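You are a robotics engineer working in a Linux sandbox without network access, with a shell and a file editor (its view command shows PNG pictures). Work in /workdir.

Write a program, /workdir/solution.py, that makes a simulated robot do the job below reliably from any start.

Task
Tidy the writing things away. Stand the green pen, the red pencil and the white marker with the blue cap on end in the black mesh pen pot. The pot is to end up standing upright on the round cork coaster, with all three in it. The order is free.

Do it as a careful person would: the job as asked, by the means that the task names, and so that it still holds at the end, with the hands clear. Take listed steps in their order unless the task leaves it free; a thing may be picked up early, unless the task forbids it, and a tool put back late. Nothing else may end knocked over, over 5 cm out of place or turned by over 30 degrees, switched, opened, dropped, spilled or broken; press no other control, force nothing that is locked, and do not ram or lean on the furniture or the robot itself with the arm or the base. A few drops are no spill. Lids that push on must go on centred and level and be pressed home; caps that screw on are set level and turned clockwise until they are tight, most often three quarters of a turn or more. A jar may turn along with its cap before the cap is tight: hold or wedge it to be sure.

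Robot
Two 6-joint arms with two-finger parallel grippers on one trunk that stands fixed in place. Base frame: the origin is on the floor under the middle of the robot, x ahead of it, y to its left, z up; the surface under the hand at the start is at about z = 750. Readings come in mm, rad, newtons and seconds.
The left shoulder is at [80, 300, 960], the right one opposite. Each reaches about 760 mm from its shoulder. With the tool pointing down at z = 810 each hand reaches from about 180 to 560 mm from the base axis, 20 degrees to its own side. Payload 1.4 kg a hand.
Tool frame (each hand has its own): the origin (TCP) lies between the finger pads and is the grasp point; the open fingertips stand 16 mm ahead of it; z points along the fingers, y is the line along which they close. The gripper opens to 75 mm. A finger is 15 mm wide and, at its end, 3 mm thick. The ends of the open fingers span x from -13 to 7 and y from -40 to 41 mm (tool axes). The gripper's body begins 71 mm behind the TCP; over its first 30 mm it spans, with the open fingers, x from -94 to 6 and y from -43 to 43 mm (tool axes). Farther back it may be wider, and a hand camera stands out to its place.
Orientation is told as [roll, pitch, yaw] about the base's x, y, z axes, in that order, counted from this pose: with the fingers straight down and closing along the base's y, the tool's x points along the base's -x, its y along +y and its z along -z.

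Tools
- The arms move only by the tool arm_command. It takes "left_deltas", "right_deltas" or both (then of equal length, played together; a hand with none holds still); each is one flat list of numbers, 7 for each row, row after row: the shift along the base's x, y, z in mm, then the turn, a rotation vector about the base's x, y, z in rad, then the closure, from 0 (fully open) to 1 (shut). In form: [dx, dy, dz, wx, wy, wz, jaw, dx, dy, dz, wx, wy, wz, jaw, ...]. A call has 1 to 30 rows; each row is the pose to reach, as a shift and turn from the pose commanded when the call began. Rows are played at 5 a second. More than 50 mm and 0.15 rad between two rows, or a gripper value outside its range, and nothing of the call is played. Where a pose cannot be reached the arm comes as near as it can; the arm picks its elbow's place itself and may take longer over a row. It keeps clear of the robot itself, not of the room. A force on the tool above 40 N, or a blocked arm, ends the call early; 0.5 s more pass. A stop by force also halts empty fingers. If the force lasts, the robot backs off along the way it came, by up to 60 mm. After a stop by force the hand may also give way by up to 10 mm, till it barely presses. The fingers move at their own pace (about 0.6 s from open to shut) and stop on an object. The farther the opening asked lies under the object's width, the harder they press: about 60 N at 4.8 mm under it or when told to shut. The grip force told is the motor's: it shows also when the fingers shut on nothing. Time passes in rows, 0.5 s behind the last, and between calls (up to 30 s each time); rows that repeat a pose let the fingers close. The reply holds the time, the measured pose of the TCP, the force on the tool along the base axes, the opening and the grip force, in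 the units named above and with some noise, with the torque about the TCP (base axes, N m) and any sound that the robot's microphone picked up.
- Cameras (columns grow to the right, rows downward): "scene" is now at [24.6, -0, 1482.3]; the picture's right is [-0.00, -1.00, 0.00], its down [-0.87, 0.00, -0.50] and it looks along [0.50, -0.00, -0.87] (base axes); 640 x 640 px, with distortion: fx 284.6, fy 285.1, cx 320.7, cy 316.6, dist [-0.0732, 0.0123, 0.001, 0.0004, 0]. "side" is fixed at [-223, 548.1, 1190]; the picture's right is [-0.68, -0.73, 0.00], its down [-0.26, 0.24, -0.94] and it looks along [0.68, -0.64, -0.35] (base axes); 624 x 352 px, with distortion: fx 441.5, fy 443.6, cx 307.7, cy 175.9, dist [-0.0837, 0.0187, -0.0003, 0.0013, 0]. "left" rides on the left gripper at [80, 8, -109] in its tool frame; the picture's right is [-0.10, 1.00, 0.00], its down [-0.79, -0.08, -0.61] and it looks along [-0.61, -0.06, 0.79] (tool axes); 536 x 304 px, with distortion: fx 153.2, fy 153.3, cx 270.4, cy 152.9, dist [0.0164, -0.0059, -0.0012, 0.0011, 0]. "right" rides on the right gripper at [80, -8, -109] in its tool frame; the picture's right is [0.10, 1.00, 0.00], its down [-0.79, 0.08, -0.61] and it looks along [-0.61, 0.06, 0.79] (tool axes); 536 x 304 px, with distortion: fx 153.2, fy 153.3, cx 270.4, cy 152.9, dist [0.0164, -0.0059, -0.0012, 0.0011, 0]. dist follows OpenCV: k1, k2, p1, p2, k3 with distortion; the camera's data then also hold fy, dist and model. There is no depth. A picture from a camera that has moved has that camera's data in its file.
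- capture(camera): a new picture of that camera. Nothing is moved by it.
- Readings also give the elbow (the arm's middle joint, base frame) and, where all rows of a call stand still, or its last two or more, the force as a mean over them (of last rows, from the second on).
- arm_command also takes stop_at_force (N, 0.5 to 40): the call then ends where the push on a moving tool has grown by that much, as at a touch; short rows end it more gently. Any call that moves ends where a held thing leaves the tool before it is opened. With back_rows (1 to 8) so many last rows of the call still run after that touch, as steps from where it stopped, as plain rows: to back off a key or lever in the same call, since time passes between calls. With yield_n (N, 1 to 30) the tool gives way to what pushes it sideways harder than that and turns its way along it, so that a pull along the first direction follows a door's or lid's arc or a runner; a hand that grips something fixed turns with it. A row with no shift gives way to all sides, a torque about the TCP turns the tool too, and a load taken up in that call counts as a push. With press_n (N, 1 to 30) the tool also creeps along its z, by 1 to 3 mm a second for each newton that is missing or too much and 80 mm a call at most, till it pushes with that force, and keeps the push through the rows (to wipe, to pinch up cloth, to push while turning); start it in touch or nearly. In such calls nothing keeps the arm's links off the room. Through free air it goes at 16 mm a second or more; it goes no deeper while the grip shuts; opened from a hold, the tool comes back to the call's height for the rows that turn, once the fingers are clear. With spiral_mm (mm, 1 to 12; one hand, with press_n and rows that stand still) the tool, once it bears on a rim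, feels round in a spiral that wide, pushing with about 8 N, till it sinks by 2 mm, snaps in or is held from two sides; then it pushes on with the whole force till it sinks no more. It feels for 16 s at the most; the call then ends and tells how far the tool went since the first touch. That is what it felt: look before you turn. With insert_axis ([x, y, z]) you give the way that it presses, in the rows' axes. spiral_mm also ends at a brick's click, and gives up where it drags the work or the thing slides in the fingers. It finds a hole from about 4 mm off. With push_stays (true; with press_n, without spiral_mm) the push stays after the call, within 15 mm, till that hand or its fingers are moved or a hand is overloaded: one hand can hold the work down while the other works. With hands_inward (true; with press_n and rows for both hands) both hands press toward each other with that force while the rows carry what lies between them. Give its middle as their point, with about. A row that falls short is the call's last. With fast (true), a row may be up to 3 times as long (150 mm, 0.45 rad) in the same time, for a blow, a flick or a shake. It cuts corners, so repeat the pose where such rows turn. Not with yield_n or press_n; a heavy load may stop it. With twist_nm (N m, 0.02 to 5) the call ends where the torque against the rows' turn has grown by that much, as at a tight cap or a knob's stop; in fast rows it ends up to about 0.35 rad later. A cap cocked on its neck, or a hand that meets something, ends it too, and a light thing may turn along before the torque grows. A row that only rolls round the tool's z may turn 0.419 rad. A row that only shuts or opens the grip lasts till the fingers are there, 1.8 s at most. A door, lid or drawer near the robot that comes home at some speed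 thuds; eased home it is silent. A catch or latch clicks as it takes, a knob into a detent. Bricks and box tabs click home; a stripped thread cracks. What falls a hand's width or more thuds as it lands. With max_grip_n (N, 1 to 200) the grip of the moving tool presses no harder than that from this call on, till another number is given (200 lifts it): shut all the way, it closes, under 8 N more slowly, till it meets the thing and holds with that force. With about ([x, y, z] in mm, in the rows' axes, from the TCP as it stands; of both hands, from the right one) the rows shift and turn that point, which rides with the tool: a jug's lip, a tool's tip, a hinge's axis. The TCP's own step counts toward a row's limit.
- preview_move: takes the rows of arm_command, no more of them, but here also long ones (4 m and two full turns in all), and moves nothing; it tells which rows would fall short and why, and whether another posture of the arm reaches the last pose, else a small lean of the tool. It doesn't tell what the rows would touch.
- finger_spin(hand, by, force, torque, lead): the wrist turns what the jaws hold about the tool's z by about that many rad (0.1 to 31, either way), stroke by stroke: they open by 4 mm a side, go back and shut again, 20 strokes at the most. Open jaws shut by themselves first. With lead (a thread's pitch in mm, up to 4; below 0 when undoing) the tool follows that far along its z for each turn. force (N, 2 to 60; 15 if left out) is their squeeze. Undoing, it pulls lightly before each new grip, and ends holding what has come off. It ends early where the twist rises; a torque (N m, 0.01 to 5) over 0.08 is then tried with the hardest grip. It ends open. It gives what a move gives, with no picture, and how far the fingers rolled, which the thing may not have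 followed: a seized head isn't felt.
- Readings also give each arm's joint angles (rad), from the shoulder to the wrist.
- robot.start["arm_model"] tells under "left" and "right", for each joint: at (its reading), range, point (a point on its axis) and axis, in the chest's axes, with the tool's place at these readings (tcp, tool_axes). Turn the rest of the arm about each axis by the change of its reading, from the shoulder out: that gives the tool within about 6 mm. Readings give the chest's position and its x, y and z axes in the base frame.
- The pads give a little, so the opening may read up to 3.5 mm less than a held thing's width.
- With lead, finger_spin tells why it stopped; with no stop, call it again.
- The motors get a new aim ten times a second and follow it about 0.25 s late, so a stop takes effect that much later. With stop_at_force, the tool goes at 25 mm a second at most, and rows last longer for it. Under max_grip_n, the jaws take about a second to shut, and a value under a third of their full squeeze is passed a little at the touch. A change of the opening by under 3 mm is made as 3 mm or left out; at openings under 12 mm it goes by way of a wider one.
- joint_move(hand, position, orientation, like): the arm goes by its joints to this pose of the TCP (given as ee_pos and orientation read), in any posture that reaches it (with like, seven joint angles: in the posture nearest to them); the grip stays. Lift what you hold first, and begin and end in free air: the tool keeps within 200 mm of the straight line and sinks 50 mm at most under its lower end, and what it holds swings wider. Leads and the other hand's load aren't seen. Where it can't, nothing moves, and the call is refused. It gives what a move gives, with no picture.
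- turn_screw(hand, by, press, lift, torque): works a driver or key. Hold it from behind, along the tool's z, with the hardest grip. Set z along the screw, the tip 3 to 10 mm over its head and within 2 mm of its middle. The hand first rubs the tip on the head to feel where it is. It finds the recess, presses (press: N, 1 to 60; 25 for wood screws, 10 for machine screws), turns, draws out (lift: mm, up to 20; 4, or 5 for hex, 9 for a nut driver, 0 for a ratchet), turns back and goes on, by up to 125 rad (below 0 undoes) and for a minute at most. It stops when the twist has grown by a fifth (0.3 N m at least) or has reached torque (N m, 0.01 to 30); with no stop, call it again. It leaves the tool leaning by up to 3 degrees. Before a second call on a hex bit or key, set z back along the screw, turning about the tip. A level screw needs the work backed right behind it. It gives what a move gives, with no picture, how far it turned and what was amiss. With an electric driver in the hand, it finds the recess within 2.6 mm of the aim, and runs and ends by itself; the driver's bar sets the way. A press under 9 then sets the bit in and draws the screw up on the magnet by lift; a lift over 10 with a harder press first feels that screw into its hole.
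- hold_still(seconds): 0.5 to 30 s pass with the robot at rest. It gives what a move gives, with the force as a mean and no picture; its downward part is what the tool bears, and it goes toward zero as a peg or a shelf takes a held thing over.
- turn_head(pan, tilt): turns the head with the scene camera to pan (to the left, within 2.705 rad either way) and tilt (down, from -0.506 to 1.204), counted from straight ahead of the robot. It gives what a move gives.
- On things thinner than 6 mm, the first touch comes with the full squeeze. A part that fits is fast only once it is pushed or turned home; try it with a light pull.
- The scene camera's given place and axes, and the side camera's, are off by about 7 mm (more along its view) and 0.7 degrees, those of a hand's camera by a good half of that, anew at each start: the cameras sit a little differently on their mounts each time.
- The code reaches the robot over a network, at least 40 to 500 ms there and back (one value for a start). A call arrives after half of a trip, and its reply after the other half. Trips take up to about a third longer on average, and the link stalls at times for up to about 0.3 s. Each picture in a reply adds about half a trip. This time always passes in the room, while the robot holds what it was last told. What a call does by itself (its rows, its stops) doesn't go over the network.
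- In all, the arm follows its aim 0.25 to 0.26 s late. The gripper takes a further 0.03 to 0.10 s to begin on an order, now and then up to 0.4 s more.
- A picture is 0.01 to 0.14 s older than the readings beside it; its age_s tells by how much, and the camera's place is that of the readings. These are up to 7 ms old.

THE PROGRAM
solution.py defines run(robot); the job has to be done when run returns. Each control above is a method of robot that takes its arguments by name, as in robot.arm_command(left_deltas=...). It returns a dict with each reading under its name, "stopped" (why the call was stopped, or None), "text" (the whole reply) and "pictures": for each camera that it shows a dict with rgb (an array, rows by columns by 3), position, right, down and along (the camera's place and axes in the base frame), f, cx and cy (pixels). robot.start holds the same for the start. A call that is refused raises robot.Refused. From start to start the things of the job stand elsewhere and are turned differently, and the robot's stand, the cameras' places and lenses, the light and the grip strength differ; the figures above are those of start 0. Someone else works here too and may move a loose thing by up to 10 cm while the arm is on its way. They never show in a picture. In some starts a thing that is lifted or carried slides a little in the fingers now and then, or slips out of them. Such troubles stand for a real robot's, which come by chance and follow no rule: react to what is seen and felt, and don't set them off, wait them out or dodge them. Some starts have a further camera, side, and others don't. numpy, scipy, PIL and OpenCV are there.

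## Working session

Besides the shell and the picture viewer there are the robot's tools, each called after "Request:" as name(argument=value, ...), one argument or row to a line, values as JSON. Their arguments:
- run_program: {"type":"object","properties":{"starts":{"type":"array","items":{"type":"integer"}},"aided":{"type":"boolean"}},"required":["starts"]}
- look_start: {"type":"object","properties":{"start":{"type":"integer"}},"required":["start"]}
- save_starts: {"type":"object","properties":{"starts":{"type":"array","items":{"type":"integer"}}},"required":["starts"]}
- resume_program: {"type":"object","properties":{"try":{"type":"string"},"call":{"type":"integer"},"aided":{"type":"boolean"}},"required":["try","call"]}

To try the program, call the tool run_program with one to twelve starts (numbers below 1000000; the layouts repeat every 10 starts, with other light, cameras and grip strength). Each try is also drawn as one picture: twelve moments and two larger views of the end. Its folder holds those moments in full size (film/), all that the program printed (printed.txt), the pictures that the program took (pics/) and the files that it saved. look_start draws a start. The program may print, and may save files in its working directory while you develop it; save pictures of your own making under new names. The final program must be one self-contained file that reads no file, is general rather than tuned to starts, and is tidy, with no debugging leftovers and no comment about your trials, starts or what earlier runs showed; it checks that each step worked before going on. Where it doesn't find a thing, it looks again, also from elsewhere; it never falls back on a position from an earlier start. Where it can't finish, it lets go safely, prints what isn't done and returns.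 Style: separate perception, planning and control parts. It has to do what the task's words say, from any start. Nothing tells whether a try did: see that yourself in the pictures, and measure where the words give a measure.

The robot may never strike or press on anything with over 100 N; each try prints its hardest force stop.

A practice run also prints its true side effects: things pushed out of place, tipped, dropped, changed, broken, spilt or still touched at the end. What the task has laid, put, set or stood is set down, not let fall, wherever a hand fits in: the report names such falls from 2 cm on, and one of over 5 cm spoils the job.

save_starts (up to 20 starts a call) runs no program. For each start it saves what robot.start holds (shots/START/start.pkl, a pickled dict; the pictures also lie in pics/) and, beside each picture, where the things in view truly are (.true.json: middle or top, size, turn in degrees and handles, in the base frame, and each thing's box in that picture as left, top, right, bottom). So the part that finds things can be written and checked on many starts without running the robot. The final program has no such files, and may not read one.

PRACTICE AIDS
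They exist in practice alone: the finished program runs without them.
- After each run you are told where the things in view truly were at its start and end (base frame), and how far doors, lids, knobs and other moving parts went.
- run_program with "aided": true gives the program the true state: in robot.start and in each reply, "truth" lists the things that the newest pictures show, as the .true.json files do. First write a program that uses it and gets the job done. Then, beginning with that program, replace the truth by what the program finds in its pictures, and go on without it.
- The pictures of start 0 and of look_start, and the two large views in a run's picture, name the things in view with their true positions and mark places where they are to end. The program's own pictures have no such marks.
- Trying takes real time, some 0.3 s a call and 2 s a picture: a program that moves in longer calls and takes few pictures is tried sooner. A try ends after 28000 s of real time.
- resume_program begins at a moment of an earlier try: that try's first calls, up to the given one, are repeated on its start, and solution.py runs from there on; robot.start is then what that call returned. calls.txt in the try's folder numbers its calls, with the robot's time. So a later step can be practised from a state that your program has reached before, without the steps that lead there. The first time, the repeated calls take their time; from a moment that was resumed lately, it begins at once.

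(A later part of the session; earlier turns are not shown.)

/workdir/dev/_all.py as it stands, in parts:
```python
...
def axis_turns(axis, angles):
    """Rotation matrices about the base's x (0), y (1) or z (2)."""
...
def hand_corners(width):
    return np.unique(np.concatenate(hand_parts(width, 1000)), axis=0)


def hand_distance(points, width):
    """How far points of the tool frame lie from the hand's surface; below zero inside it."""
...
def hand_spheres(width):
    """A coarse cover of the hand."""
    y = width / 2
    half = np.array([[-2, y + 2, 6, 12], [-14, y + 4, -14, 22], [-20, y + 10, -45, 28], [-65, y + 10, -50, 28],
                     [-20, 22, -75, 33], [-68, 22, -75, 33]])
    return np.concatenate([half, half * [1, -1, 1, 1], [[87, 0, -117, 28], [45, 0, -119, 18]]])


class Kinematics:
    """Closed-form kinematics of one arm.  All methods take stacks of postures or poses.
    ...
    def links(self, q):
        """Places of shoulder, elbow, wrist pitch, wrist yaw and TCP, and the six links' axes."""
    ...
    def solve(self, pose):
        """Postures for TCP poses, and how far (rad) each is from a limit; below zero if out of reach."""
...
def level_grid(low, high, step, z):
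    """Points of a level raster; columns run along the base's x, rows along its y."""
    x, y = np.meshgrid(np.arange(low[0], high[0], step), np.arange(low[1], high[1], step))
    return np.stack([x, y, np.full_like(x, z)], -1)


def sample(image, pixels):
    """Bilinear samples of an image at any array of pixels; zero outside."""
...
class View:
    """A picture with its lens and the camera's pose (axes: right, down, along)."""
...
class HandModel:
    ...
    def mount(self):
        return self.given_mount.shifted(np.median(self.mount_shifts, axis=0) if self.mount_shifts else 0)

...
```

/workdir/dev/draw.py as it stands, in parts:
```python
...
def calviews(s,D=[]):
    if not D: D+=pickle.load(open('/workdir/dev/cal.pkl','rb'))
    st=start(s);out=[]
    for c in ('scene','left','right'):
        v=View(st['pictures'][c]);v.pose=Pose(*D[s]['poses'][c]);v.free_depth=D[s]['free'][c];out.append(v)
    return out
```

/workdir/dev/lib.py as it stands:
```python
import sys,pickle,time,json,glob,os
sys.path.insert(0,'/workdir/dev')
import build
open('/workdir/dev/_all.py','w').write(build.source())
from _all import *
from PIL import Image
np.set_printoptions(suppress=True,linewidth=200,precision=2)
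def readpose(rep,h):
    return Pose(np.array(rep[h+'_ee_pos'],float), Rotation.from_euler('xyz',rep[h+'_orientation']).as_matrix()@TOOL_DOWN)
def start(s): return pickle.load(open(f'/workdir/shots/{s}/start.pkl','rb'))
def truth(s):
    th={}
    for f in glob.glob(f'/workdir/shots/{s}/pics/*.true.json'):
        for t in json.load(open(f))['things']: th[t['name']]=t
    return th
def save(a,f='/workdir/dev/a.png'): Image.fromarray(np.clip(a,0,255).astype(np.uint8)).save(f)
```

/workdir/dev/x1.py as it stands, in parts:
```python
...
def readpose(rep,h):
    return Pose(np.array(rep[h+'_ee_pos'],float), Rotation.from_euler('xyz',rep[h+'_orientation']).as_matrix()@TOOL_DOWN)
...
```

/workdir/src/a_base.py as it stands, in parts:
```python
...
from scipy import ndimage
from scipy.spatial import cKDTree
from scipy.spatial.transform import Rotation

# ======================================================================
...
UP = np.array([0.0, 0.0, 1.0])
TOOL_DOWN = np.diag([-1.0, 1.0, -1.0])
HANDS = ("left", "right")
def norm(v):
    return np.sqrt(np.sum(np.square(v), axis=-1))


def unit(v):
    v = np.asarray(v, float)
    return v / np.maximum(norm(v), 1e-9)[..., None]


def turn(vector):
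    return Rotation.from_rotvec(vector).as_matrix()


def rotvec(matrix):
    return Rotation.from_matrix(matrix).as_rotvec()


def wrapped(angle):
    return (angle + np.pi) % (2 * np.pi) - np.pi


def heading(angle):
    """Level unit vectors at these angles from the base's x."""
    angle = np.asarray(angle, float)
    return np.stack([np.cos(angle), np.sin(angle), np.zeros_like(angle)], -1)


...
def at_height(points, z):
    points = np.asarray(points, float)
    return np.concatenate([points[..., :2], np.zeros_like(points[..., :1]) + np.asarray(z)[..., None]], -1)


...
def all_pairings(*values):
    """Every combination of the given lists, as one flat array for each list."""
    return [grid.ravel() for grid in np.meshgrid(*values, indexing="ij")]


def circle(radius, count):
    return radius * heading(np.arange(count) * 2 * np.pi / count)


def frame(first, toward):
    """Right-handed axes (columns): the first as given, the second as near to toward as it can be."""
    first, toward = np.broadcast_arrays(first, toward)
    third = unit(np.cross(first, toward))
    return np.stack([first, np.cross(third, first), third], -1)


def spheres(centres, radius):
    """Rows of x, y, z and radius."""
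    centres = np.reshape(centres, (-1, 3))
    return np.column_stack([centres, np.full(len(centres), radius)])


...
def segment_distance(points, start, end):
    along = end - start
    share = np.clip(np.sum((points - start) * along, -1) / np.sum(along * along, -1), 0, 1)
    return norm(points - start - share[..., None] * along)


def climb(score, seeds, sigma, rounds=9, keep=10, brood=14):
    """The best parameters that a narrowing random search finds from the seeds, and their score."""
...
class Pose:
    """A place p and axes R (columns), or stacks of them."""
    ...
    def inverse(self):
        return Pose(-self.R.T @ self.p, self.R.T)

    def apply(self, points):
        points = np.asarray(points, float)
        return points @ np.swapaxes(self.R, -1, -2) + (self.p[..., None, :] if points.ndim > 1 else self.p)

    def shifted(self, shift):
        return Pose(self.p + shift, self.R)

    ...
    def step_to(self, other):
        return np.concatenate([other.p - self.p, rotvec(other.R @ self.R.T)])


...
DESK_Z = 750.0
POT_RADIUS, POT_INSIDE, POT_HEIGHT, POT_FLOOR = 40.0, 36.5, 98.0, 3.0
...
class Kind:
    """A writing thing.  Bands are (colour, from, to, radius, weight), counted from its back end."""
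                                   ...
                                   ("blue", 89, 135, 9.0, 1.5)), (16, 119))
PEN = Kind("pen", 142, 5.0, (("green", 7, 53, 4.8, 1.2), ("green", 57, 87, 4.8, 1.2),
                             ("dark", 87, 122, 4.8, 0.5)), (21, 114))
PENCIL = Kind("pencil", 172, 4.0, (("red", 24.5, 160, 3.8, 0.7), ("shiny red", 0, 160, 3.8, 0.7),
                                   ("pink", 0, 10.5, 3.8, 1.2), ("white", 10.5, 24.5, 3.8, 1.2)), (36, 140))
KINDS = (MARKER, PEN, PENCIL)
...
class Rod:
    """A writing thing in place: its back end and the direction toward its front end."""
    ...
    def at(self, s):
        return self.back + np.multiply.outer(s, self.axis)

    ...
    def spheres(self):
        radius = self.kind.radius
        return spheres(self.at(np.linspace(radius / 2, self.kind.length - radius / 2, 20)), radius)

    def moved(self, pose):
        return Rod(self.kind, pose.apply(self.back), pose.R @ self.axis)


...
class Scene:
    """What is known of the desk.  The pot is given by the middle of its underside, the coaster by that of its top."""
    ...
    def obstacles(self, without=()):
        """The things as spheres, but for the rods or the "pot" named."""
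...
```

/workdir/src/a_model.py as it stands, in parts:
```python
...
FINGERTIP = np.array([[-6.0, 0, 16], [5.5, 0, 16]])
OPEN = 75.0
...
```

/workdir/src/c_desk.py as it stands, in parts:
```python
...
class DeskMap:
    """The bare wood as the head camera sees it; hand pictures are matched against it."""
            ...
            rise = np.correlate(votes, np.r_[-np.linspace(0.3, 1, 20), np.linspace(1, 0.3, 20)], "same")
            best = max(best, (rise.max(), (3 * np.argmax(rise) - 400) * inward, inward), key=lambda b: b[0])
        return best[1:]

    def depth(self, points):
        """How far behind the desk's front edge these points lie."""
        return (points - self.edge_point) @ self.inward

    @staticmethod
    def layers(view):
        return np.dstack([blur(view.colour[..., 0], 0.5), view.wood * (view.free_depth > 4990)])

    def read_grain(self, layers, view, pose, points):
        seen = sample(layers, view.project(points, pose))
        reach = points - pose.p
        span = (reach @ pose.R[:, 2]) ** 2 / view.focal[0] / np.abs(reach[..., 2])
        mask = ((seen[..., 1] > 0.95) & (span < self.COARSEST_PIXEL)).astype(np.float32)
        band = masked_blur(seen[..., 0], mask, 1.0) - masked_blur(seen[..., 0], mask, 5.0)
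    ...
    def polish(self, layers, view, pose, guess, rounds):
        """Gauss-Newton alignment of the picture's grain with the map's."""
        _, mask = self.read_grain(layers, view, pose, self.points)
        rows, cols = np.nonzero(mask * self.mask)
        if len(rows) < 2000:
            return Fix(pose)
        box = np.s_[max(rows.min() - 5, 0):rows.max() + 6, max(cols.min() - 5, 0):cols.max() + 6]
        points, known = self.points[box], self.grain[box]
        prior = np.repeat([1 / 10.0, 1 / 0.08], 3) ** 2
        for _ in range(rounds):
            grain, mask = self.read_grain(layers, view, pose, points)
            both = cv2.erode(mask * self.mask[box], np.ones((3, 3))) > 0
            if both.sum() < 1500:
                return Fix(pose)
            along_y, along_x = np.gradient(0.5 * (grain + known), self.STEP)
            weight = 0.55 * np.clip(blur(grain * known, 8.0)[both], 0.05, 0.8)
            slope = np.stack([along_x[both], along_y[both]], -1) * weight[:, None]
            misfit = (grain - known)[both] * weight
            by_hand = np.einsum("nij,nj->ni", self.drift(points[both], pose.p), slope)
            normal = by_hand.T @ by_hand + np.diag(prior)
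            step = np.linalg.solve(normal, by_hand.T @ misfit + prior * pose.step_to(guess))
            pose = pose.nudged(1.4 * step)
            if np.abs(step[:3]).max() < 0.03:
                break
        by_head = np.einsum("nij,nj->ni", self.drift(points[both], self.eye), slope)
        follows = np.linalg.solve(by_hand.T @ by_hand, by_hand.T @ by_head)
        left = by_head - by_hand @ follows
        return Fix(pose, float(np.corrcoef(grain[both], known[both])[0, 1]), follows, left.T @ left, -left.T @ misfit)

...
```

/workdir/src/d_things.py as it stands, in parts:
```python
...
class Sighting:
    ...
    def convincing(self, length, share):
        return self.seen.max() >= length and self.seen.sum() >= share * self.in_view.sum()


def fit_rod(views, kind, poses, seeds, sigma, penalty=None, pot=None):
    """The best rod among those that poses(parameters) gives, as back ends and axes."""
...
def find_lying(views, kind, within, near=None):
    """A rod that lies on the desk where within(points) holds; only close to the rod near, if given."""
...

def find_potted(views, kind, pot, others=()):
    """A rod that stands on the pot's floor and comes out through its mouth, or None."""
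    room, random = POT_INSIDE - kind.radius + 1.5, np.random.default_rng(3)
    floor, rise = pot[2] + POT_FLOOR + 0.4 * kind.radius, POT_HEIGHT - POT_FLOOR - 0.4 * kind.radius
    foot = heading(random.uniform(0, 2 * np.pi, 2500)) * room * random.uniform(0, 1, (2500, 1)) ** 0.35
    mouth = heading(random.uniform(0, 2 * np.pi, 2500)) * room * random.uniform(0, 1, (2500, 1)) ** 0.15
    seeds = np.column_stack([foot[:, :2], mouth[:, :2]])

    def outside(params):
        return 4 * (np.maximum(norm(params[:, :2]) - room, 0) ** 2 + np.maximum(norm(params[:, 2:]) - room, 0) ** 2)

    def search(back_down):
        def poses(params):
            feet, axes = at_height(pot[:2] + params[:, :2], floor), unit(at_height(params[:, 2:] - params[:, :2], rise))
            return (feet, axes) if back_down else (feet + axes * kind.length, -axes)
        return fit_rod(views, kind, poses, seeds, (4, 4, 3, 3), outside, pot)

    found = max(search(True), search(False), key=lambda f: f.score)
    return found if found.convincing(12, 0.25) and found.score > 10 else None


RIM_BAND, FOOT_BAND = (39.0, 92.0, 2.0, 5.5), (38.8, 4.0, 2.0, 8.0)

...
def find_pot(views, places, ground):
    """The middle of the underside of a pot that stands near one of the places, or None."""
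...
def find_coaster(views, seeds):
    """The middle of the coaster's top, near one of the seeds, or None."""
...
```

View /workdir/dev/a.png

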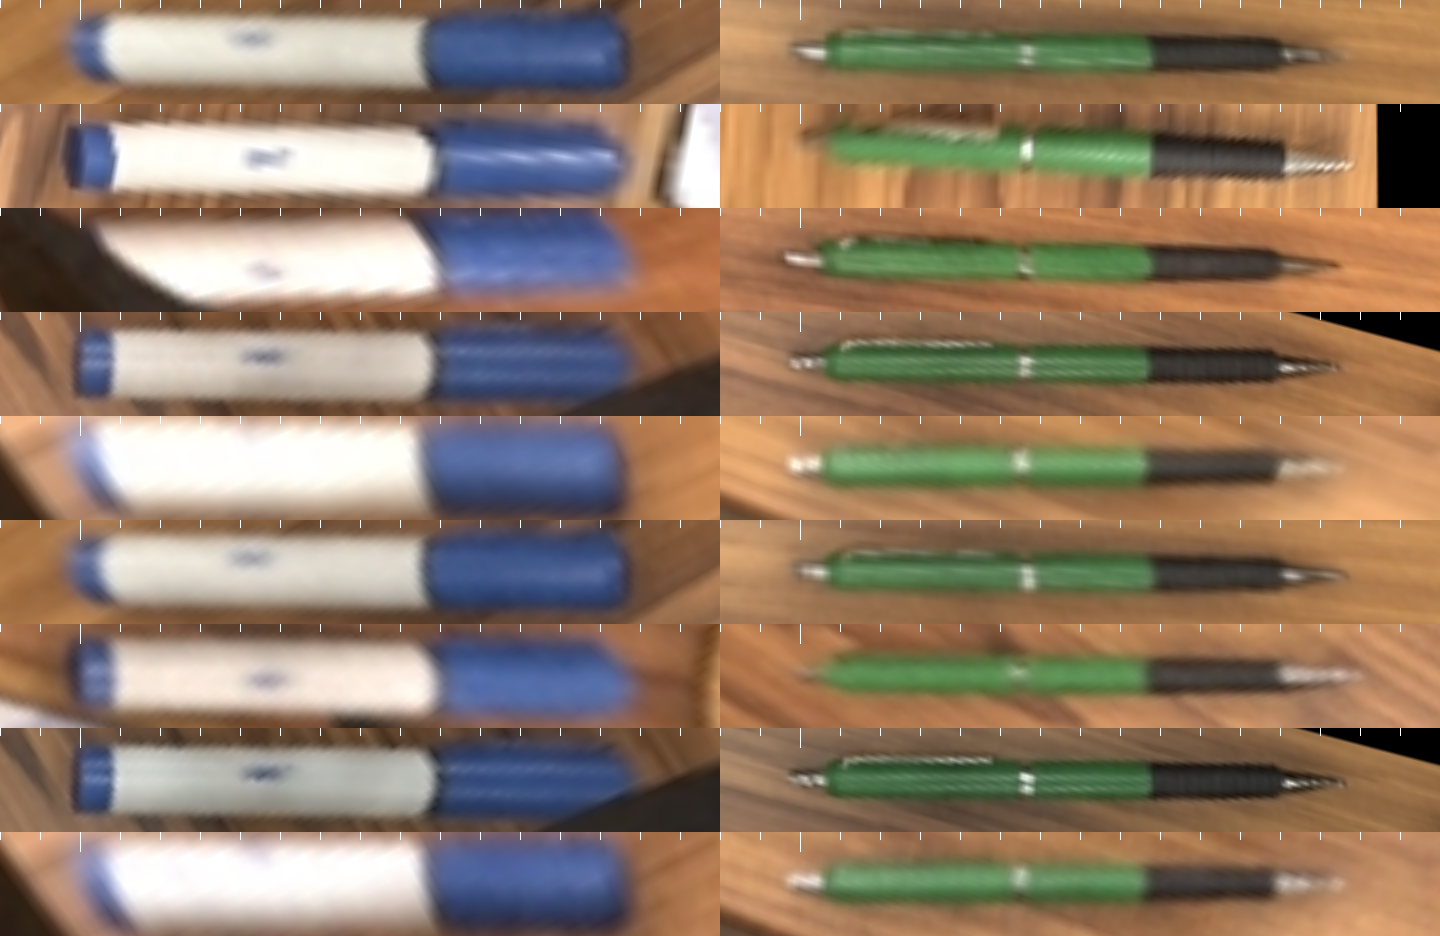

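```bash
cd /workdir; python3 - <<'E'
s=open('src/a_base.py').read()
a=s.index('PEN = Kind');b=s.index('PENCIL = Kind')
s=s[:a]+'''PEN = Kind("pen", 142, 5.0, (("green", 9.5, 57.5, 4.8, 1.2), ("green", 61, 90.5, 4.8, 1.2),
                             ("dark", 90.5, 122.5, 4.8, 0.5)), (22, 116))
'''+s[b:]
open('src/a_base.py','w').write(s)
s=open('src/d_things.py').read()
s=s.replace("def find_potted(views, kind, pot, others=()):","def find_potted(views, kind, pot):")
a=s.index("RIM_BAND, FOOT_BAND =")
s=s[:a]+'''def find_held(views, tool, held, pot):
    """The rod in the fingers, which may have slid or swung from where it was held; or None."""
    station = -held.back @ held.axis
    across = np.cross(held.axis, [0, 1, 0])
    spread = np.array([12, 4, 3.5, 0.2, 0.035])

    def poses(params):
        along, out, aside, swing, skew = params.T[..., None]
        axes = unit(np.cos(swing) * held.axis + np.sin(swing) * across + skew * [0, 1, 0])
        backs = held.at(station) + out * across + aside * [0, 1, 0] - (station + along) * axes
        return tool.apply(backs), axes @ tool.R.T

    random = np.random.default_rng(5)
    seeds = random.normal(size=(3000, 5)) * spread * random.choice([0.3, 1, 2], (3000, 1)) ** [1, 0, 0, 1, 0]
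    found = fit_rod(views, held.kind, poses, seeds, spread * [0.3, 0.5, 0.5, 0.15, 0.5],
                    lambda params: 1.5 * np.sum(np.log1p((params / spread) ** 2) * [1, 3, 3, 1, 3], 1), pot)
    return found if found.convincing(18, 0.4) and found.score > 15 else None


'''+s[a:]
s+='''

def within_reach(desk, points):
    """Whether points lie over the strip of the desk where the things of the job can be."""
    depth = desk.depth(points)
    return (depth > -70) & (depth < 400) & (norm(points[..., :2]) < 820) & (np.abs(points[..., 1]) < 560)


def places_around(point, reach, step):
    return point + level_grid((-reach, -reach), (reach + 0.1, reach + 0.1), step, 0).reshape(-1, 3)


def desk_places(desk):
    places = desk.points[::2, ::2].reshape(-1, 3)
    return places[within_reach(desk, places) & (desk.depth(places) > 10)]


def read_scene(views, desk, last):
    """All that the views show.  A coaster that is hidden now is taken to be where it was last seen."""
    scene = Scene(coaster=find_coaster(views, desk_places(desk)))
    if scene.coaster is None:
        scene.coaster = last.coaster
    scene.pot = find_pot(views, desk_places(desk), scene.ground)
    for kind in KINDS:
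        lying = find_lying(views, kind, lambda points: within_reach(desk, points))
        potted = None if scene.pot is None else find_potted(views, kind, scene.pot)
        if potted and not (lying and lying.score > potted.score):
            scene.potted[kind] = potted.rod
        elif lying:
            scene.lying[kind] = lying.rod
    return scene
'''
open('src/d_things.py','w').write(s)
E
cat > src/f_plan.py <<'E'


# ======================================================================
# Planning: free space and routes
# ======================================================================

class Space:
    """Where one arm may move: over the front strip of the desk, clear of things and of the other arm."""

    ROUTE_MARGIN = 22.0
    LEVELS, DEPTHS = (790, 800, 880, 910), (350, 420, 420, 355)

    def __init__(self, kin, desk, things, other_arm):
        self.kin, self.desk = kin, desk
        self.obstacles = np.concatenate([things, other_arm + [0, 0, 0, 12]]).astype(np.float32)
        self.extra_depth = max(0.0, float(np.max(desk.depth(things[:, :3]), initial=0)) - 320)

    def room(self, points):
        """How far points are from what stands at the back of the desk, and from the robot's stand."""
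        back = np.interp(points[..., 2], self.LEVELS, self.DEPTHS) + self.extra_depth - self.desk.depth(points)
        shelf = np.maximum(points[..., 0] - 135, points[..., 2] - 897)
        return np.minimum(np.minimum(back, shelf), norm(points[..., :2]) - 70)

    def ball_clearance(self, centres, radii, floor):
        apart = cdist(centres.reshape(-1, 3), self.obstacles[:, :3]) - self.obstacles[:, 3]
        gaps = np.minimum(apart.min(1).reshape(centres.shape[:-1]), centres[..., 2] - floor)
        return np.min(gaps - radii, -1)

    def clearance(self, q, width, load=None, floor=DESK_Z):
        """The least gap at each of the postures q, with a load given as spheres in the tool frame."""
        pose, balls = self.kin.pose(q), self.kin.balls(q)[:, 2:]
        corners = pose.apply(hand_corners(round(width)))
        local = (self.obstacles[:, :3] - pose.p[:, None].astype(np.float32)) @ pose.R.astype(np.float32)
        elbow, foot = self.kin.links(q)[0][1][:, None], self.kin.base - 60 * UP
        gaps = [np.min(hand_distance(local, width) - self.obstacles[:, 3], 1),
                np.min(np.minimum(self.room(corners), corners[..., 2] - floor), 1),
                np.min(segment_distance(corners, foot, elbow), 1) - 55,
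                np.min(self.room(balls), 1) - self.kin.LINK_RADIUS,
                self.ball_clearance(balls, self.kin.LINK_RADIUS, DESK_Z)]
        if load is not None:
            gaps.append(self.ball_clearance(pose.apply(load[:, :3]), load[:, 3], floor))
        return np.min(gaps, 0)

    def detours(self, start, goal):
        """Paths by way of two postures each, the straight one among them."""
        def raised(q, heights):
            pose = self.kin.pose(q)
            postures, margin = self.kin.solve(Pose(pose.p + heights[:, None] * UP, np.tile(pose.R, (len(heights), 1, 1))))
            return np.where(margin[:, None] > -0.05, postures, q)

        random, count = np.random.default_rng(6), 500
        size = np.linspace(0, 1, count)
        ends = [raised(q, 170 * random.uniform(0, 1, count) * np.minimum(6 * size, 1)) for q in (start, goal)]
        vias = [a + (b - a) * random.uniform(0, 0.5, (count, 1)) * random.integers(2, size=(count, 1))
                + 0.45 * size[:, None] ** 2 * random.normal(size=(count, 6)) for a, b in (ends, ends[::-1])]
        low, high = np.minimum.reduce([self.kin.limits[0], start, goal]), np.maximum.reduce([self.kin.limits[1], start, goal])
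        return np.stack(np.broadcast_arrays(start, *np.clip(vias, low, high), goal), 1)

    def route(self, start, goal, width, load=None):
        """A short path of postures that keeps its margin, or nears obstacles only as its ends do; or None."""
        paths = self.detours(start, goal)
        middles = self.kin.pose(subdivided(paths, 4)).p
        legs = norm(np.diff(paths, axis=1) * [2, 2, 1.5, 1, 1, 0.7]).sum(1)
        cost = 150 * legs + norm(np.diff(middles, axis=1)).sum(1)
        if load is not None:
            cost += np.mean(4 * np.maximum(70 - self.desk.depth(middles), 0) + middles[..., 2], 1)
        at_start, at_goal = self.clearance(np.array([start, goal]), width, load)
        best = (-6.0, None)
        for path in paths[np.argsort(cost)]:
            fine, way = evenly(self.kin, path, 14.0)
            wanted = np.minimum(np.minimum(at_start + 0.1 * way, at_goal + 0.1 * (way[-1] - way)), self.ROUTE_MARGIN)
            spare = np.min(self.clearance(fine, width, load) - wanted)
            if spare > -1.5:
                return path
            best = max(best, (spare, path), key=lambda found: found[0])
        return best[1]


def subdivided(path, parts):
    """Paths of postures with each leg cut into so many parts."""
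    shares = np.arange(parts)[:, None] / parts
    legs = path[..., :-1, None, :] + shares * np.diff(path, axis=-2)[..., None, :]
    return np.concatenate([legs.reshape(path.shape[:-2] + (-1, 6)), path[..., -1:, :]], -2)


def way_along(kin, path, lever):
    """How far the hand has gone at each posture; a turn counts with the given lever."""
    pose = kin.pose(path)
    turns = norm(rotvec(pose.R[1:] @ np.swapaxes(pose.R[:-1], 1, 2)))
    return np.r_[0, np.cumsum(np.maximum(norm(np.diff(pose.p, axis=0)), lever * turns) + 1e-6)]


def resampled(path, way, wanted):
    return np.column_stack([np.interp(wanted, way, joint) for joint in path.T])


def evenly(kin, path, spacing):
    """A path's postures at even steps of the hand, and the way up to each."""
    path = subdivided(path, 8)
    way = way_along(kin, path, 130)
    wanted = np.linspace(0, way[-1], int(way[-1] / spacing) + 2)
    return resampled(path, way, wanted), wanted


def straight(start, goal, count=7):
    """Poses along the straight line between two."""
    steps = np.linspace(0, 1, count)[:, None] * start.step_to(goal)
    return Pose(start.p + steps[:, :3], turn(steps[:, 3:]) @ start.R)


def reach_and_clearance(space, poses, width, floor=DESK_Z):
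    """For stacks of poses that an arm passes in turn: the postures, the least margin and the least clearance."""
    postures, margins = map(np.array, zip(*map(space.kin.solve, poses)))
    margin, clearance = margins.min(0), np.full(margins.shape[1], -50.0)
    reached = np.flatnonzero(margin > 0)
    for batch in np.array_split(reached, len(reached) // 150 + 1):
        if len(batch):
            clearance[batch] = np.min([space.clearance(q[batch], width, floor=floor) for q in postures], 0)
    return postures, margin, clearance


# ======================================================================
# Planning: picking, standing and laying rods
# ======================================================================

HIGH_HOVER, LOW_HOVER, LIFT = 65.0, 22.0, 40.0


@dataclass(frozen=True)
class Grasp:
    """A rod in a hand's tool frame, and the opening with which the hand comes to it."""
    hand: str
    held: Rod
    width: float

    def pose(self, rod):
        """The tool's pose that has the rod, lying on the desk, in this grasp."""
        R = frame(rod.axis, -UP) @ frame(self.held.axis, UP).T
        return Pose(rod.back - R @ self.held.back, R)


def holds(kind, stations):
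    """The ways to take a lying rod at these stations, with the fingertips on the desk."""
    for station, tilt, sign in itertools.product(stations, np.radians([-30, -20, -10, 0, 10, 18, 25]), (1, -1)):
        axis, down = sign * np.array([np.cos(tilt), 0, np.sin(tilt)]), np.array([-np.sin(tilt), 0, np.cos(tilt)])
        corner = max(FINGERTIP, key=lambda point: point @ down)
        grip = np.array([-3.0, 0, (corner @ down - kind.radius + 3 * down[0]) / down[2]])
        yield Rod(kind, grip - station * axis, axis)


def pick_merit(space, grasp, rod):
    """How good a grasp is to reach; None if it cannot be."""
    pose = grasp.pose(rod)
    poses = [Pose(pose.p[None] + height * UP, pose.R[None]) for height in (0, LOW_HOVER, HIGH_HOVER)]
    _, (margin,), (clearance,) = reach_and_clearance(space, poses, grasp.width, -np.inf)
    if clearance < 3:
        return None
    tips = pose.apply([[0, side * (grasp.width / 2 + 1), 16] for side in (-1, 1)])
    return 0.6 * min(clearance, 15) + 25 * min(margin, 0.25) + 5 * space.desk.bare(tips).mean() + 0.4 * grasp.width


@dataclass(frozen=True)
class Insertion:
    """Tool poses with the rod over the pot, on its floor, and after letting go; params is what they came from."""
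    hover: Pose
    seated: Pose
    away: Pose
    params: np.ndarray
    merit: float


def release_width(kind):
    return 2 * kind.radius + 14


def insertion_poses(scene, held, params):
    """Tool poses and the rod's clearance for: azimuth, lean, the lean's side, and the offset at half height."""
    azimuth, lean, side = params[:, :3].T
    lean, kind = np.clip(lean, 0.07, 0.45), held.kind
    top, foot = sorted(held.ends, key=norm)
    up = np.cos(lean)[:, None] * UP + np.sin(lean)[:, None] * heading(azimuth + side)
    R = frame(up, heading(azimuth)) @ frame(unit(top - foot), UP).T
    middle = scene.pot + at_height(params[:, 3:], POT_HEIGHT / 2)
    on_floor, at_mouth, over_mouth = (middle + up * (level - POT_HEIGHT / 2) / up[:, 2:]
                                      for level in (POT_FLOOR + 1, POT_HEIGHT, POT_HEIGHT + 24))
    gap = POT_INSIDE - np.maximum(norm((on_floor - scene.pot)[:, :2]), norm((at_mouth - scene.pot)[:, :2]))
    for rod in scene.potted.values():
        apart = segment_distance(rod.spheres[:, :3], on_floor[:, None], (over_mouth + 60 * up)[:, None])
        gap = np.minimum(gap, apart.min(1) - rod.kind.radius + 2)
    seated = Pose(on_floor - R @ foot, R)
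    away = seated.shifted(-55 * R[..., 2] + 8 * UP)
    return seated.shifted(over_mouth - on_floor), seated, away, gap - kind.radius


def plan_insertion(space, scene, held, like=None, rounds=5):
    """The best way to stand the held rod in the pot, close to the insertion like if given; or None."""
    def merit(params, thorough=True):
        hover, seated, away, gap = insertion_poses(scene, held, params)
        value = np.minimum(gap, 11) + 0.1 * gap - 3 * params[:, 2] ** 2 - 12 * np.abs(params[:, 1] - 0.28)
        if like is not None:
            value -= 5 * np.minimum(norm(wrapped(params - like.params)[:, :3] * [1, 2, 0.5]), 1)
        if not thorough:
            margin = np.min([space.kin.solve(pose)[1] for pose in (hover, seated, away)], 0)
            return value + 25 * np.minimum(margin, 0.25) - 100 * (margin <= 0)
        poses = [seated, seated.shifted(0.3 * (hover.p - seated.p)), hover, away]
        _, margin, clearance = reach_and_clearance(space, poses, release_width(held.kind))
        return value + 25 * np.minimum(margin, 0.25) + 0.8 * np.minimum(clearance, 14) - 100 * ((clearance < 1) | (gap < 0))

    random, count = np.random.default_rng(7), 2500
    seeds = np.column_stack([random.uniform(-np.pi, np.pi, count), random.uniform(0.1, 0.42, count),
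                             random.normal(0, 0.5, count), random.normal(0, 9, (count, 2))])
    seeds = seeds[np.argsort(-merit(seeds, False) + random.normal(0, 2, count))[:30 + 20 * rounds]]
    seeds = seeds if like is None else np.vstack([seeds, like.params])
    params, value = climb(merit, seeds, np.array([0.15, 0.05, 0.2, 4, 4]), rounds, keep=5, brood=12)
    if value < -40:
        return None
    hover, seated, away, _ = insertion_poses(scene, held, params[None])
    return Insertion(hover[0], seated[0], away[0], params, value)


def ranked_grasps(spaces, rod, stations, failed):
    """Reachable grasps of a lying rod with their merits; those like the failed ones count less."""
    ranked = []
    for hand, held in itertools.product(HANDS, holds(rod.kind, stations)):
        for slack in (24, 14):
            grasp = Grasp(hand, held, 2 * rod.kind.radius + slack)
            merit = pick_merit(spaces[hand], grasp, rod)
            if merit is not None:
                alike = sum(other.held.kind == rod.kind and norm(other.held.back - held.back) < 25 for other in failed)
                ranked.append((merit - 5 * alike, grasp))
                break
    return sorted(ranked, key=lambda entry: -entry[0])


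def plan_potting(spaces, scene, rod, failed):
    """The best grasp of a lying rod together with an insertion for it, or None."""
    plans = []
    for merit, grasp in ranked_grasps(spaces, rod, rod.kind.grips, failed):
        insertion = plan_insertion(spaces[grasp.hand], scene, grasp.held, rounds=1)
        if insertion:
            kin = spaces[grasp.hand].kin
            change = norm(kin.solve(grasp.pose(rod))[0] - kin.solve(insertion.hover)[0])
            plans.append((merit + insertion.merit - 2 * change, grasp, insertion))
    return max(plans, key=lambda plan: plan[0])[1:] if plans else None


def plan_laying(space, held, near):
    """A tool pose that lays the held rod on free desk in the neighbourhood of near, or None."""
    places = desk_places(space.desk)
    places = places[(np.abs(space.desk.depth(places) - 160) < 90) & (norm(places[:, :2] - near[:2]) < 330)]
    random = np.random.default_rng(8)
    places = places[random.integers(len(places), size=900)]
    tilt = np.clip(np.arctan(held.axis[2] / held.axis[0]), -0.55, 0.45)
    R = frame(heading(random.uniform(-np.pi, np.pi, len(places))), -UP) @ frame(np.array([np.cos(tilt), 0, np.sin(tilt)]), UP).T
    lowest = min(np.min(FINGERTIP @ R[0, 2]), np.min(held.ends @ R[0, 2]) - held.kind.radius)
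    poses = Pose(at_height(places - R @ held.middle, DESK_Z - lowest), R)
    postures, margin, clearance = reach_and_clearance(space, [poses, poses.shifted(LIFT * UP)], release_width(held.kind), -np.inf)
    along = poses.apply(held.spheres[:, :3])
    gap = np.minimum(clearance, space.ball_clearance(along, held.kind.radius, -np.inf))
    merit = (np.minimum(gap, 55) + 60 * np.minimum(margin, 0.25) - 0.15 * norm(places[:, :2] - near[:2])
             + 30 * space.desk.bare(along).mean(1) + 0.5 * np.minimum(space.desk.depth(along).min(1), 90))
    merit[gap < 5] = -np.inf
    return poses[np.argmax(merit)] if np.isfinite(merit.max()) else None


# ======================================================================
# Planning: carrying the pot, and looking on
# ======================================================================

RIM_WIDTH, RIM_DEPTH, RIM_APPROACH, POT_LIFT = 22.0, 14.0, 80.0, 18.0


@dataclass(frozen=True)
class Carry:
    """A hand's grip on the pot's wall (the tool, from the pot's underside), and where and how far turned it ends."""
    hand: str
    grip: Pose
    goal: np.ndarray
    twist: float
    merit: float

    def pose(self, pot, share=0.0):
        return Pose(pot, turn(share * self.twist * UP)) @ self.grip


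def plan_carry(hand, space, bare_space, scene, goal, like=None):
    """The best way for a hand to take the pot by its wall and bring it to goal, or None.

    space has the pot among its obstacles, bare_space has not.
    """
    side, tilt, flip = all_pairings(np.arange(48) * np.pi / 24, np.radians(np.arange(-50, 51, 10)), (1, -1))
    outward = heading(side)
    ahead = np.sin(tilt)[:, None] * np.cross(UP, outward) - np.cos(tilt)[:, None] * UP
    R = np.roll(frame(flip[:, None] * outward, ahead), 1, -1)
    grips = Pose((POT_RADIUS - 1.5) * outward + (POT_HEIGHT - RIM_DEPTH) * UP, R)
    poses = [grips.shifted(scene.pot - back * ahead) for back in (0, 25, 50, RIM_APPROACH)]
    _, margin, clearance = reach_and_clearance(space, poses, RIM_WIDTH)
    merit = np.minimum(clearance, 8) * 2 + 25 * np.minimum(margin, 0.25) - 5 * tilt ** 2
    if scene.potted:
        rods = np.concatenate([rod.spheres for rod in scene.potted.values()])
        merit += 0.6 * np.minimum(np.min([np.min(hand_distance((rods[:, :3] - pose.p[:, None]) @ R, RIM_WIDTH) - rods[:, 3], 1)
                                          for pose in poses], 0), 22)
    if like is not None:
        merit -= 8 * np.minimum(norm(rotvec(R @ like.grip.R.T)), 1)
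    taken = np.flatnonzero(clearance > 1)
    taken, twist = all_pairings(taken[np.argsort(-merit[taken])[:90]], np.arange(-1.6, 1.7, 0.4))
    poses = []
    for share, lift, back in ((0, POT_LIFT, 0), (0.33, POT_LIFT, 0), (0.67, POT_LIFT, 0), (1, 0, 0), (1, 0, RIM_APPROACH)):
        turned = axis_turns(2, share * twist)
        offsets = np.einsum("nij,nj->ni", turned, grips.p[taken] - back * ahead[taken])
        poses.append(Pose(scene.pot + share * (goal - scene.pot) + lift * UP + offsets, turned @ R[taken]))
    _, margin, clearance = reach_and_clearance(bare_space, poses, RIM_WIDTH)
    merit = np.where(clearance > 3, merit[taken] + 25 * np.minimum(margin, 0.25) - 2.5 * np.abs(twist), -np.inf)
    if not np.isfinite(merit).any():
        return None
    best = np.argmax(merit)
    return Carry(hand, grips[taken[best]], goal, float(twist[best]), float(merit[best]))


def in_sight(eyes, points, blockers):
    """Whether no sphere stands between each eye and each of its points."""
    apart = segment_distance(blockers[:, :3], eyes[..., None, None, :], points[..., None, :])
    return np.all(apart > blockers[:, 3], -1)


def plan_lookout(space, mount, half_field, targets, blockers, now, distance=250.0):
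    """Postures from which a hand's camera sees the targets past the blockers, and enough desk; the best first."""
    def visible(tool, points):
        local = (points - tool.p[:, None]) @ tool.R
        seen = (local - mount.p) @ mount.R
        inside = np.all(np.abs(seen[..., :2]) < half_field * seen[..., 2:], -1)
        return inside & in_sight(mount.p, local, hand_spheres(OPEN)[:-2] - [0, 0, 0, 3])

    random, count = np.random.default_rng(9), 9000
    centre = targets.mean(0)
    rise = random.uniform(0.45, 1.15, count)[:, None]
    back = np.cos(rise) * heading(random.uniform(-np.pi, np.pi, count)) + np.sin(rise) * UP
    eye = centre + back * distance * random.uniform(0.75, 1.45, (count, 1))
    ahead = unit(-back + random.normal(0, 0.35, (count, 3)) - 0.3 * UP)
    R = np.roll(frame(ahead, random.normal(size=(count, 3))), 2, -1)
    tool = Pose(eye - R @ mount.p, R)
    postures, margin = space.kin.solve(tool)
    taken = np.flatnonzero(margin > 0.03)[:1500]
    taken = taken[np.argsort(-visible(tool[taken], targets).mean(1), kind="stable")[:350]]
    if not len(taken):
        return postures[taken]
    tool, eye, postures = tool[taken], eye[taken], postures[taken]
    seen = np.mean(visible(tool, targets) & in_sight(eye, targets, blockers), 1)
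    wood = space.desk.points[::16, ::16][space.desk.mask[::16, ::16] > 0]
    wood = wood[np.argsort(norm(wood - centre))[:150]]
    grain = np.sum(visible(tool, wood) & (norm(wood - eye[:, None]) < 430), 1)
    from_head = in_sight(space.desk.eye, targets, spheres([[0, 0, 0]], 0)) & (segment_distance(
        space.kin.balls(postures)[:, -6:, None], space.desk.eye, targets).min(1) > 55)
    baseline = norm(np.cross(unit(eye - centre), unit(space.desk.eye - centre)))
    clearance = space.clearance(postures, OPEN)
    merit = (60 * seen + 0.4 * np.minimum(grain, 70) + 8 * from_head.mean(1) + 20 * baseline + 0.3 * np.minimum(clearance, 55)
             - 0.08 * np.abs(norm(eye - centre) - distance) - 3 * norm(postures - now))
    good = np.flatnonzero((clearance > 22) & (seen > 0.4))
    return postures[good[np.argsort(-merit[good])]]


def parking_pose(hand):
    """A pose near the shoulder, out of the head camera's way, that faces the desk."""
    side = 1 if hand == "left" else -1
    return Pose(np.array([280.0, 310.0 * side, 985.0]), turn([-0.35 * side, -0.22, 0]) @ TOOL_DOWN)
E
python3 - <<'E'
s=open('/workdir/src/f_plan.py').read()
s=s.replace('''    from_head = in_sight(space.desk.eye, targets, spheres([[0, 0, 0]], 0)) & (segment_distance(
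        space.kin.balls(postures)[:, -6:, None], space.desk.eye, targets).min(1) > 55)
''','''    from_head = segment_distance(space.kin.balls(postures)[:, -8:, None], space.desk.eye, targets).min(1) > 55
''')
open('/workdir/src/f_plan.py','w').write(s)
s=open('/workdir/src/a_base.py').read()
s=s.replace("from scipy.spatial import cKDTree\n","from scipy.spatial import cKDTree\nfrom scipy.spatial.distance import cdist\n")
open('/workdir/src/a_base.py','w').write(s)
s=open('/workdir/src/c_desk.py').read()
s=s.replace('''    @staticmethod
    def layers(view):''','''    def bare(self, points):
        """One where there is bare wood under these points, else zero."""
        return sample(self.mask, (points[..., :2] - self.LOW) / self.STEP)

    @staticmethod
    def layers(view):''')
open('/workdir/src/c_desk.py','w').write(s)
E
cd dev; cat > t18.py <<'E'
from draw import *
for s in map(int,sys.argv[1:]) if len(sys.argv)>1 else range(10):
    st=start(s);vs=calviews(s);dm=DeskMap(vs[0]);t=time.time();sc=read_scene(vs,dm,Scene());print(s,'read %.1f'%(time.time()-t),len(sc.lying),len(sc.potted))
    K={h:Kinematics(st['arm_model'][h],st['chest position']) for h in HANDS};M={h:readpose(st,h).inverse()@View(st['pictures'][h]).pose for h in HANDS}
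    park={h:K[h].solve(parking_pose(h))[0] for h in HANDS};oth=dict(zip(HANDS,HANDS[::-1]))
    sp=lambda h,without=():Space(K[h],dm,sc.obstacles(without),K[oth[h]].spheres(park[oth[h]],75))
    print('  park',[(sp(h).clearance(park[h][None],75).round().item(),K[h].solve(parking_pose(h))[1].round(2).item(),sp(h).route(K[h].solve(readpose(st,h))[0],park[h],75) is not None) for h in HANDS])
    for k in KINDS:
        rod=sc.lying[k];t=time.time();S={h:sp(h,[k]) for h in HANDS};p=plan_potting(S,sc,rod,[])
        if p is None: print('  ',k.name,'NONE');continue
        g,ins=p;h=g.hand;t1=time.time();ins=plan_insertion(S[h],sc,g.held,ins);t2=time.time()
        qp=K[h].solve(g.pose(rod).shifted(LIFT*UP))[0];qh,qs=K[h].solve(ins.hover)[0],K[h].solve(ins.seated)[0]
        W=np.concatenate([K[h].spheres(q,30) for q in (qp,qh,qs)]);o=oth[h]
        tg=np.concatenate([sc.pot+circle(38,6)+z*UP for z in(5,92)]+[g.held.moved(ins.hover).at(np.linspace(20,k.length-20,8))])
        L=plan_lookout(Space(K[o],dm,sc.obstacles(),W),M[o],np.array([1.55,.88]),tg,K[h].spheres(qh,20),park[o]);t3=time.time()
        S2=Space(K[h],dm,sc.obstacles([k]),K[o].spheres(L[0],75)) if len(L) else S[h]
        r=S2.route(qp,qh,20,g.held.spheres);t4=time.time()
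        print('  ',k.name,h,'st %.0f ax'%(-g.held.back@g.held.axis),g.held.axis,g.width,'ins',ins.params,'m %.1f'%ins.merit,'q',qs,'look',len(L),(K[o].pose(L[0])@M[o]).p.round() if len(L) else None,r is not None,'t %.1f %.1f %.1f %.1f'%(t1-t,t2-t1,t3-t2,t4-t3))
        r=g.held.moved(ins.seated);ends=sorted(r.ends,key=lambda e:e[2]);d=unit(at_height(ends[1]-ends[0],0));f=ends[0]
        if norm((f-sc.pot)[:2])<30: f=f-d*8
        d=unit(d+0.02*(sc.pot-f)*[1,1,0]);m=sc.pot+d*(36.5-k.radius)+98*UP
        sc.potted[k]=Rod(k,f,unit(m-f));del sc.lying[k]
    t=time.time()
    for h in HANDS:
        c=plan_carry(h,sp(h),sp(h,['pot']),sc,sc.coaster);print('   carry',h,c and (c.grip.p.round(),c.grip.R[:,2],round(c.twist,1),round(c.merit,1)),'t %.1f'%(time.time()-t))
E
python3 t18.py
```

```text
0 read 3.9 3 0
  park [(56.0, 0.16, True), (56.0, 0.16, True)]
   marker left st 127 ax [ 0.87  0.   -0.5 ] 42.0 ins [ 0.86  0.19  0.37 -5.02 -4.83] m 27.6 q [-0.66  0.9  -0.27  0.81  0.87  1.65] look 1 [ 433. -140. 1006.] True t 0.2 0.1 0.1 0.2
   pen left st 21 ax [0.95 0.   0.31] 34.0 ins [ 0.43  0.07  0.03 18.05 -8.93] m 24.7 q [-0.59  0.64  0.22 -0.2   0.9  -0.55] look 14 [ 333.  -96. 1034.] True t 0.6 0.1 0.1 0.2
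   pencil right st 35 ax [0.95 0.   0.31] 32.0 ins [  0.96   0.14   0.15 -19.63   9.66] m 25.4 q [ 0.71  0.81 -0.14 -0.2   0.22 -0.13] look 78 [378. 324. 984.] True t 0.7 0.1 0.1 0.1
   carry left (array([-33., -19.,  84.]), array([ 0.32, -0.56, -0.77]), -0.0, 25.9) t 0.1
   carry right (array([ 19., -33.,  84.]), array([ 0.56,  0.32, -0.77]), -0.0, 17.0) t 0.1
1 read 4.0 3 0
  park [(56.0, 0.16, True), (56.0, 0.16, True)]
   marker left st 8 ax [-0.87 -0.    0.5 ] 42.0 ins [-1.68  0.15  0.05  3.84  6.93] m 28.0 q [-0.13  0.76  0.02  0.77 -0.9  -1.62] look 193 [ 433. -177. 1030.] True t 0.1 0.1 0.1 0.1
   pen right st 117 ax [-0.95 -0.   -0.31] 34.0 ins [  0.08   0.09  -0.15 -16.15  11.54] m 23.6 q [ 1.01  0.68  0.18 -0.24 -0.83  0.5 ] look 32 [383. 275. 972.] True t 0.3 0.1 0.1 0.5
   pencil right st 139 ax [-0.98 -0.   -0.17] 32.0 ins [  1.56   0.26   0.2  -19.12  -4.29] m 27.1 q [ 0.61  0.62  0.17 -0.14  0.81 -0.56] look 104 [342. 309. 982.] True t 0.3 0.1 0.1 0.2
   carry left (array([-37.,  10.,  84.]), array([-0.13, -0.48, -0.87]), -0.0, 24.7) t 0.1
   carry right (array([-31.,  23.,  84.]), array([ 0.3 ,  0.4 , -0.87]), -0.0, 22.1) t 0.1
2 read 3.6 3 0
  park [(56.0, 0.16, True), (56.0, 0.16, True)]
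   marker left st 119 ax [-0.91 -0.   -0.42] 42.0 ins [-1.47  0.24  0.04 -2.51  1.27] m 29.4 q [-0.47  0.66 -0.03  0.35 -0.72  0.77] look 127 [ 442. -264.  983.] True t 0.3 0.1 0.1 0.1
   pen left st 117 ax [-0.95 -0.   -0.31] 34.0 ins [-1.51  0.15 -0.14 18.36  5.64] m 23.4 q [-0.37  0.68  0.07  0.11 -0.95  0.78] look 180 [ 416. -232.  980.] True t 0.6 0.1 0.1 0.1
   pencil right st 137 ax [-1. -0. -0.] 32.0 ins [ 1.08  0.24  0.26 20.57 -5.97] m 24.7 q [ 0.45  0.57  0.52 -0.81  0.6  -0.23] look 142 [416. 198. 977.] True t 0.4 0.1 0.1 0.2
   carry left None t 0.1
   carry right (array([-36.,  15.,  84.]), array([ 0.19,  0.46, -0.87]), -0.0, 22.8) t 0.1
3 read 3.5 3 0
  park [(0.0, 0.16, True), (56.0, 0.16, True)]
   marker left st 116 ax [-1. -0. -0.] 42.0 ins [-0.73  0.25 -0.12 -1.89  4.66] m 29.1 q [-0.71  0.49  0.84 -1.09 -0.01  0.03] look 108 [ 462. -235. 1001.] True t 0.2 0.1 0.1 0.1
   pen left st 126 ax [ 0.87  0.   -0.5 ] 34.0 ins [  0.51   0.13   0.61 -19.04  -4.63] m 22.7 q [-1.1   0.82 -0.07  0.81  0.94  1.49] look 22 [ 411. -218.  991.] True t 0.2 0.1 0.1 0.2
   pencil NONE
   carry left (array([-38.,   0.,  84.]), array([-0.  , -0.5 , -0.87]), 0.4, 29.8) t 0.1
   carry right (array([-33.,  19.,  84.]), array([ 0.32,  0.56, -0.77]), -0.0, 26.1) t 0.1
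4 read 3.6 3 0
  park [(56.0, 0.16, True), (56.0, 0.16, True)]
   marker NONE
   pen left st 12 ax [-0.87 -0.    0.5 ] 34.0 ins [ 0.48  0.28  0.24 -0.72  0.22] m 29.8 q [-1.08  0.75 -0.06  0.81  0.77  1.58] look 20 [ 371. -198. 1014.] True t 0.1 0.1 0.1 0.1
   pencil right st 143 ax [-0.91 -0.   -0.42] 32.0 ins [  0.46   0.22   0.12 -10.73  14.61] m 28.2 q [ 0.82  0.19  0.63 -0.14 -0.3   0.21] look 72 [375. 161. 973.] True t 0.4 0.1 0.1 0.2
   carry left None t 0.1
   carry right (array([-31.,  23.,  84.]), array([ 0.3 ,  0.4 , -0.87]), -0.0, 32.2) t 0.2
5 read 3.7 3 0
  park [(56.0, 0.16, True), (56.0, 0.16, True)]
   marker left st 16 ax [0.91 0.   0.42] 42.0 ins [-1.47  0.24  0.04 -2.51  1.27] m 29.4 q [-0.34  0.32  0.49  0.29 -0.78  0.92] look 111 [ 334. -148.  978.] True t 0.3 0.1 0.1 0.2
   pen left st 118 ax [-0.91 -0.   -0.42] 34.0 ins [-1.54  0.18 -0.2  16.72  7.66] m 23.8 q [-0.26  0.36  0.45  0.34 -0.89  1.09] look 27 [ 338. -142.  980.] True t 0.6 0.1 0.1 0.2
   pencil right st 141 ax [-0.95 -0.   -0.31] 32.0 ins [ 0.94  0.19  0.3  20.05 -7.78] m 25.4 q [ 0.81  0.45  0.42 -0.38  0.08 -0.11] look 110 [308. 309. 982.] True t 0.8 0.1 0.1 0.3
   carry left (array([-36., -15.,  84.]), array([ 0.25, -0.59, -0.77]), -0.0, 12.1) t 0.1
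   carry right (array([-36.,  15.,  84.]), array([ 0.19,  0.46, -0.87]), -0.0, 23.2) t 0.1
6 read 3.6 3 0
  park [(56.0, 0.16, True), (56.0, 0.16, True)]
   marker left st 8 ax [-0.87 -0.    0.5 ] 42.0 ins [-1.85  0.28 -0.16 -2.42  4.66] m 28.2 q [-0.27  0.65  0.12  0.76 -0.77 -1.56] look 137 [ 379. -209.  989.] True t 0.1 0.1 0.1 0.1
   pen left st 12 ax [-0.87 -0.    0.5 ] 34.0 ins [-1.75  0.08  0.02 20.51 -3.36] m 25.3 q [-0.2   0.76  0.04  0.75 -0.97 -1.6 ] look 191 [ 390. -199.  985.] True t 0.2 0.1 0.1 0.1
   pencil right st 137 ax [-1. -0. -0.] 32.0 ins [  0.94   0.27  -0.18 -14.96  14.47] m 24.9 q [ 0.76  0.49  0.66 -0.88  0.18  0.  ] look 103 [359. 268. 969.] True t 0.2 0.1 0.1 0.1
   carry left None t 0.1
   carry right (array([-10.,  37.,  84.]), array([ 0.48,  0.13, -0.87]), -0.0, 26.5) t 0.1
7 read 3.5 3 0
  park [(56.0, 0.16, True), (56.0, 0.16, True)]
   marker left st 8 ax [-0.87 -0.    0.5 ] 42.0 ins [-1.77  0.19  0.14  3.14  7.01] m 28.4 q [-0.21  0.35  0.68  0.55 -0.86 -1.59] look 125 [ 335. -133. 1002.] True t 0.2 0.1 0.1 0.1
   pen left st 20 ax [0.91 0.   0.42] 34.0 ins [ -1.42   0.18  -0.18 -20.52   1.63] m 25.6 q [-0.47 -0.16  1.07 -0.05 -0.71  0.69] look 94 [ 308. -122. 1000.] True t 0.3 0.1 0.1 0.1
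   pencil right st 139 ax [-0.98 -0.   -0.17] 32.0 ins [ 1.84  0.24  0.11 19.93  7.45] m 25.9 q [ 0.76  0.47  0.39 -0.12  0.93 -0.66] look 89 [ 295.  333. 1040.] True t 0.6 0.1 0.1 0.3
   carry left (array([37., 10., 84.]), array([ 0.13, -0.48, -0.87]), 0.8, 25.5) t 0.1
   carry right (array([38.,  5., 84.]), array([-0.04,  0.34, -0.94]), -0.4, 23.8) t 0.2
8 read 3.6 3 0
  park [(56.0, 0.16, True), (56.0, 0.16, True)]
   marker left st 8 ax [-0.87 -0.    0.5 ] 42.0 ins [ 0.57  0.27  0.14 -3.37 -0.98] m 28.3 q [-1.15  0.49  0.41  0.78  0.78  1.37] look 33 [ 342. -106.  999.] True t 0.2 0.1 0.1 0.2
   pen left st 118 ax [-0.91 -0.   -0.42] 34.0 ins [ -1.32   0.09  -0.12 -15.35  13.55] m 22.9 q [-0.46 -0.07  1.11 -0.31 -0.71  0.54] look 129 [ 326. -141. 1000.] True t 0.4 0.1 0.1 0.1
   pencil right st 143 ax [-0.91 -0.   -0.42] 32.0 ins [  0.4    0.2    0.2   13.87 -13.93] m 25.4 q [ 1.07  0.27  0.52 -0.04 -0.54  0.4 ] look 77 [311. 239. 973.] True t 0.8 0.1 0.1 0.2
   carry left (array([-38.,   0.,  84.]), array([-0.  , -0.5 , -0.87]), -0.0, 28.7) t 0.1
   carry right (array([-36.,  15.,  84.]), array([ 0.19,  0.46, -0.87]), -0.0, 29.4) t 0.2
9 read 3.7 3 0
  park [(56.0, 0.16, True), (56.0, 0.16, True)]
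   marker left st 119 ax [-0.91 -0.   -0.42] 42.0 ins [-1.24  0.24  0.08 -1.99  0.2 ] m 29.5 q [-0.36  0.65  0.    0.26 -0.66  0.65] look 149 [ 399. -122.  966.] True t 0.2 0.1 0.1 0.1
   pen left st 21 ax [0.95 0.   0.31] 34.0 ins [ -0.64   0.15  -0.38 -18.46 -11.11] m 24.8 q [-0.53  0.44  0.59 -0.57 -0.07  0.1 ] look 86 [ 445. -186.  980.] True t 0.5 0.1 0.1 0.1
   pencil right st 39 ax [1. 0. 0.] 32.0 ins [ 0.08  0.07 -0.06 19.03  5.48] m 24.4 q [ 0.84  0.83  0.23 -0.97 -0.76  0.08] look 42 [367. 242. 984.] True t 0.3 0.1 0.1 0.3
   carry left (array([-5., 38., 84.]), array([ 0.64,  0.08, -0.77]), -0.4, 26.5) t 0.1
   carry right (array([-31.,  23.,  84.]), array([ 0.3 ,  0.4 , -0.87]), -0.0, 32.2) t 0.1
```

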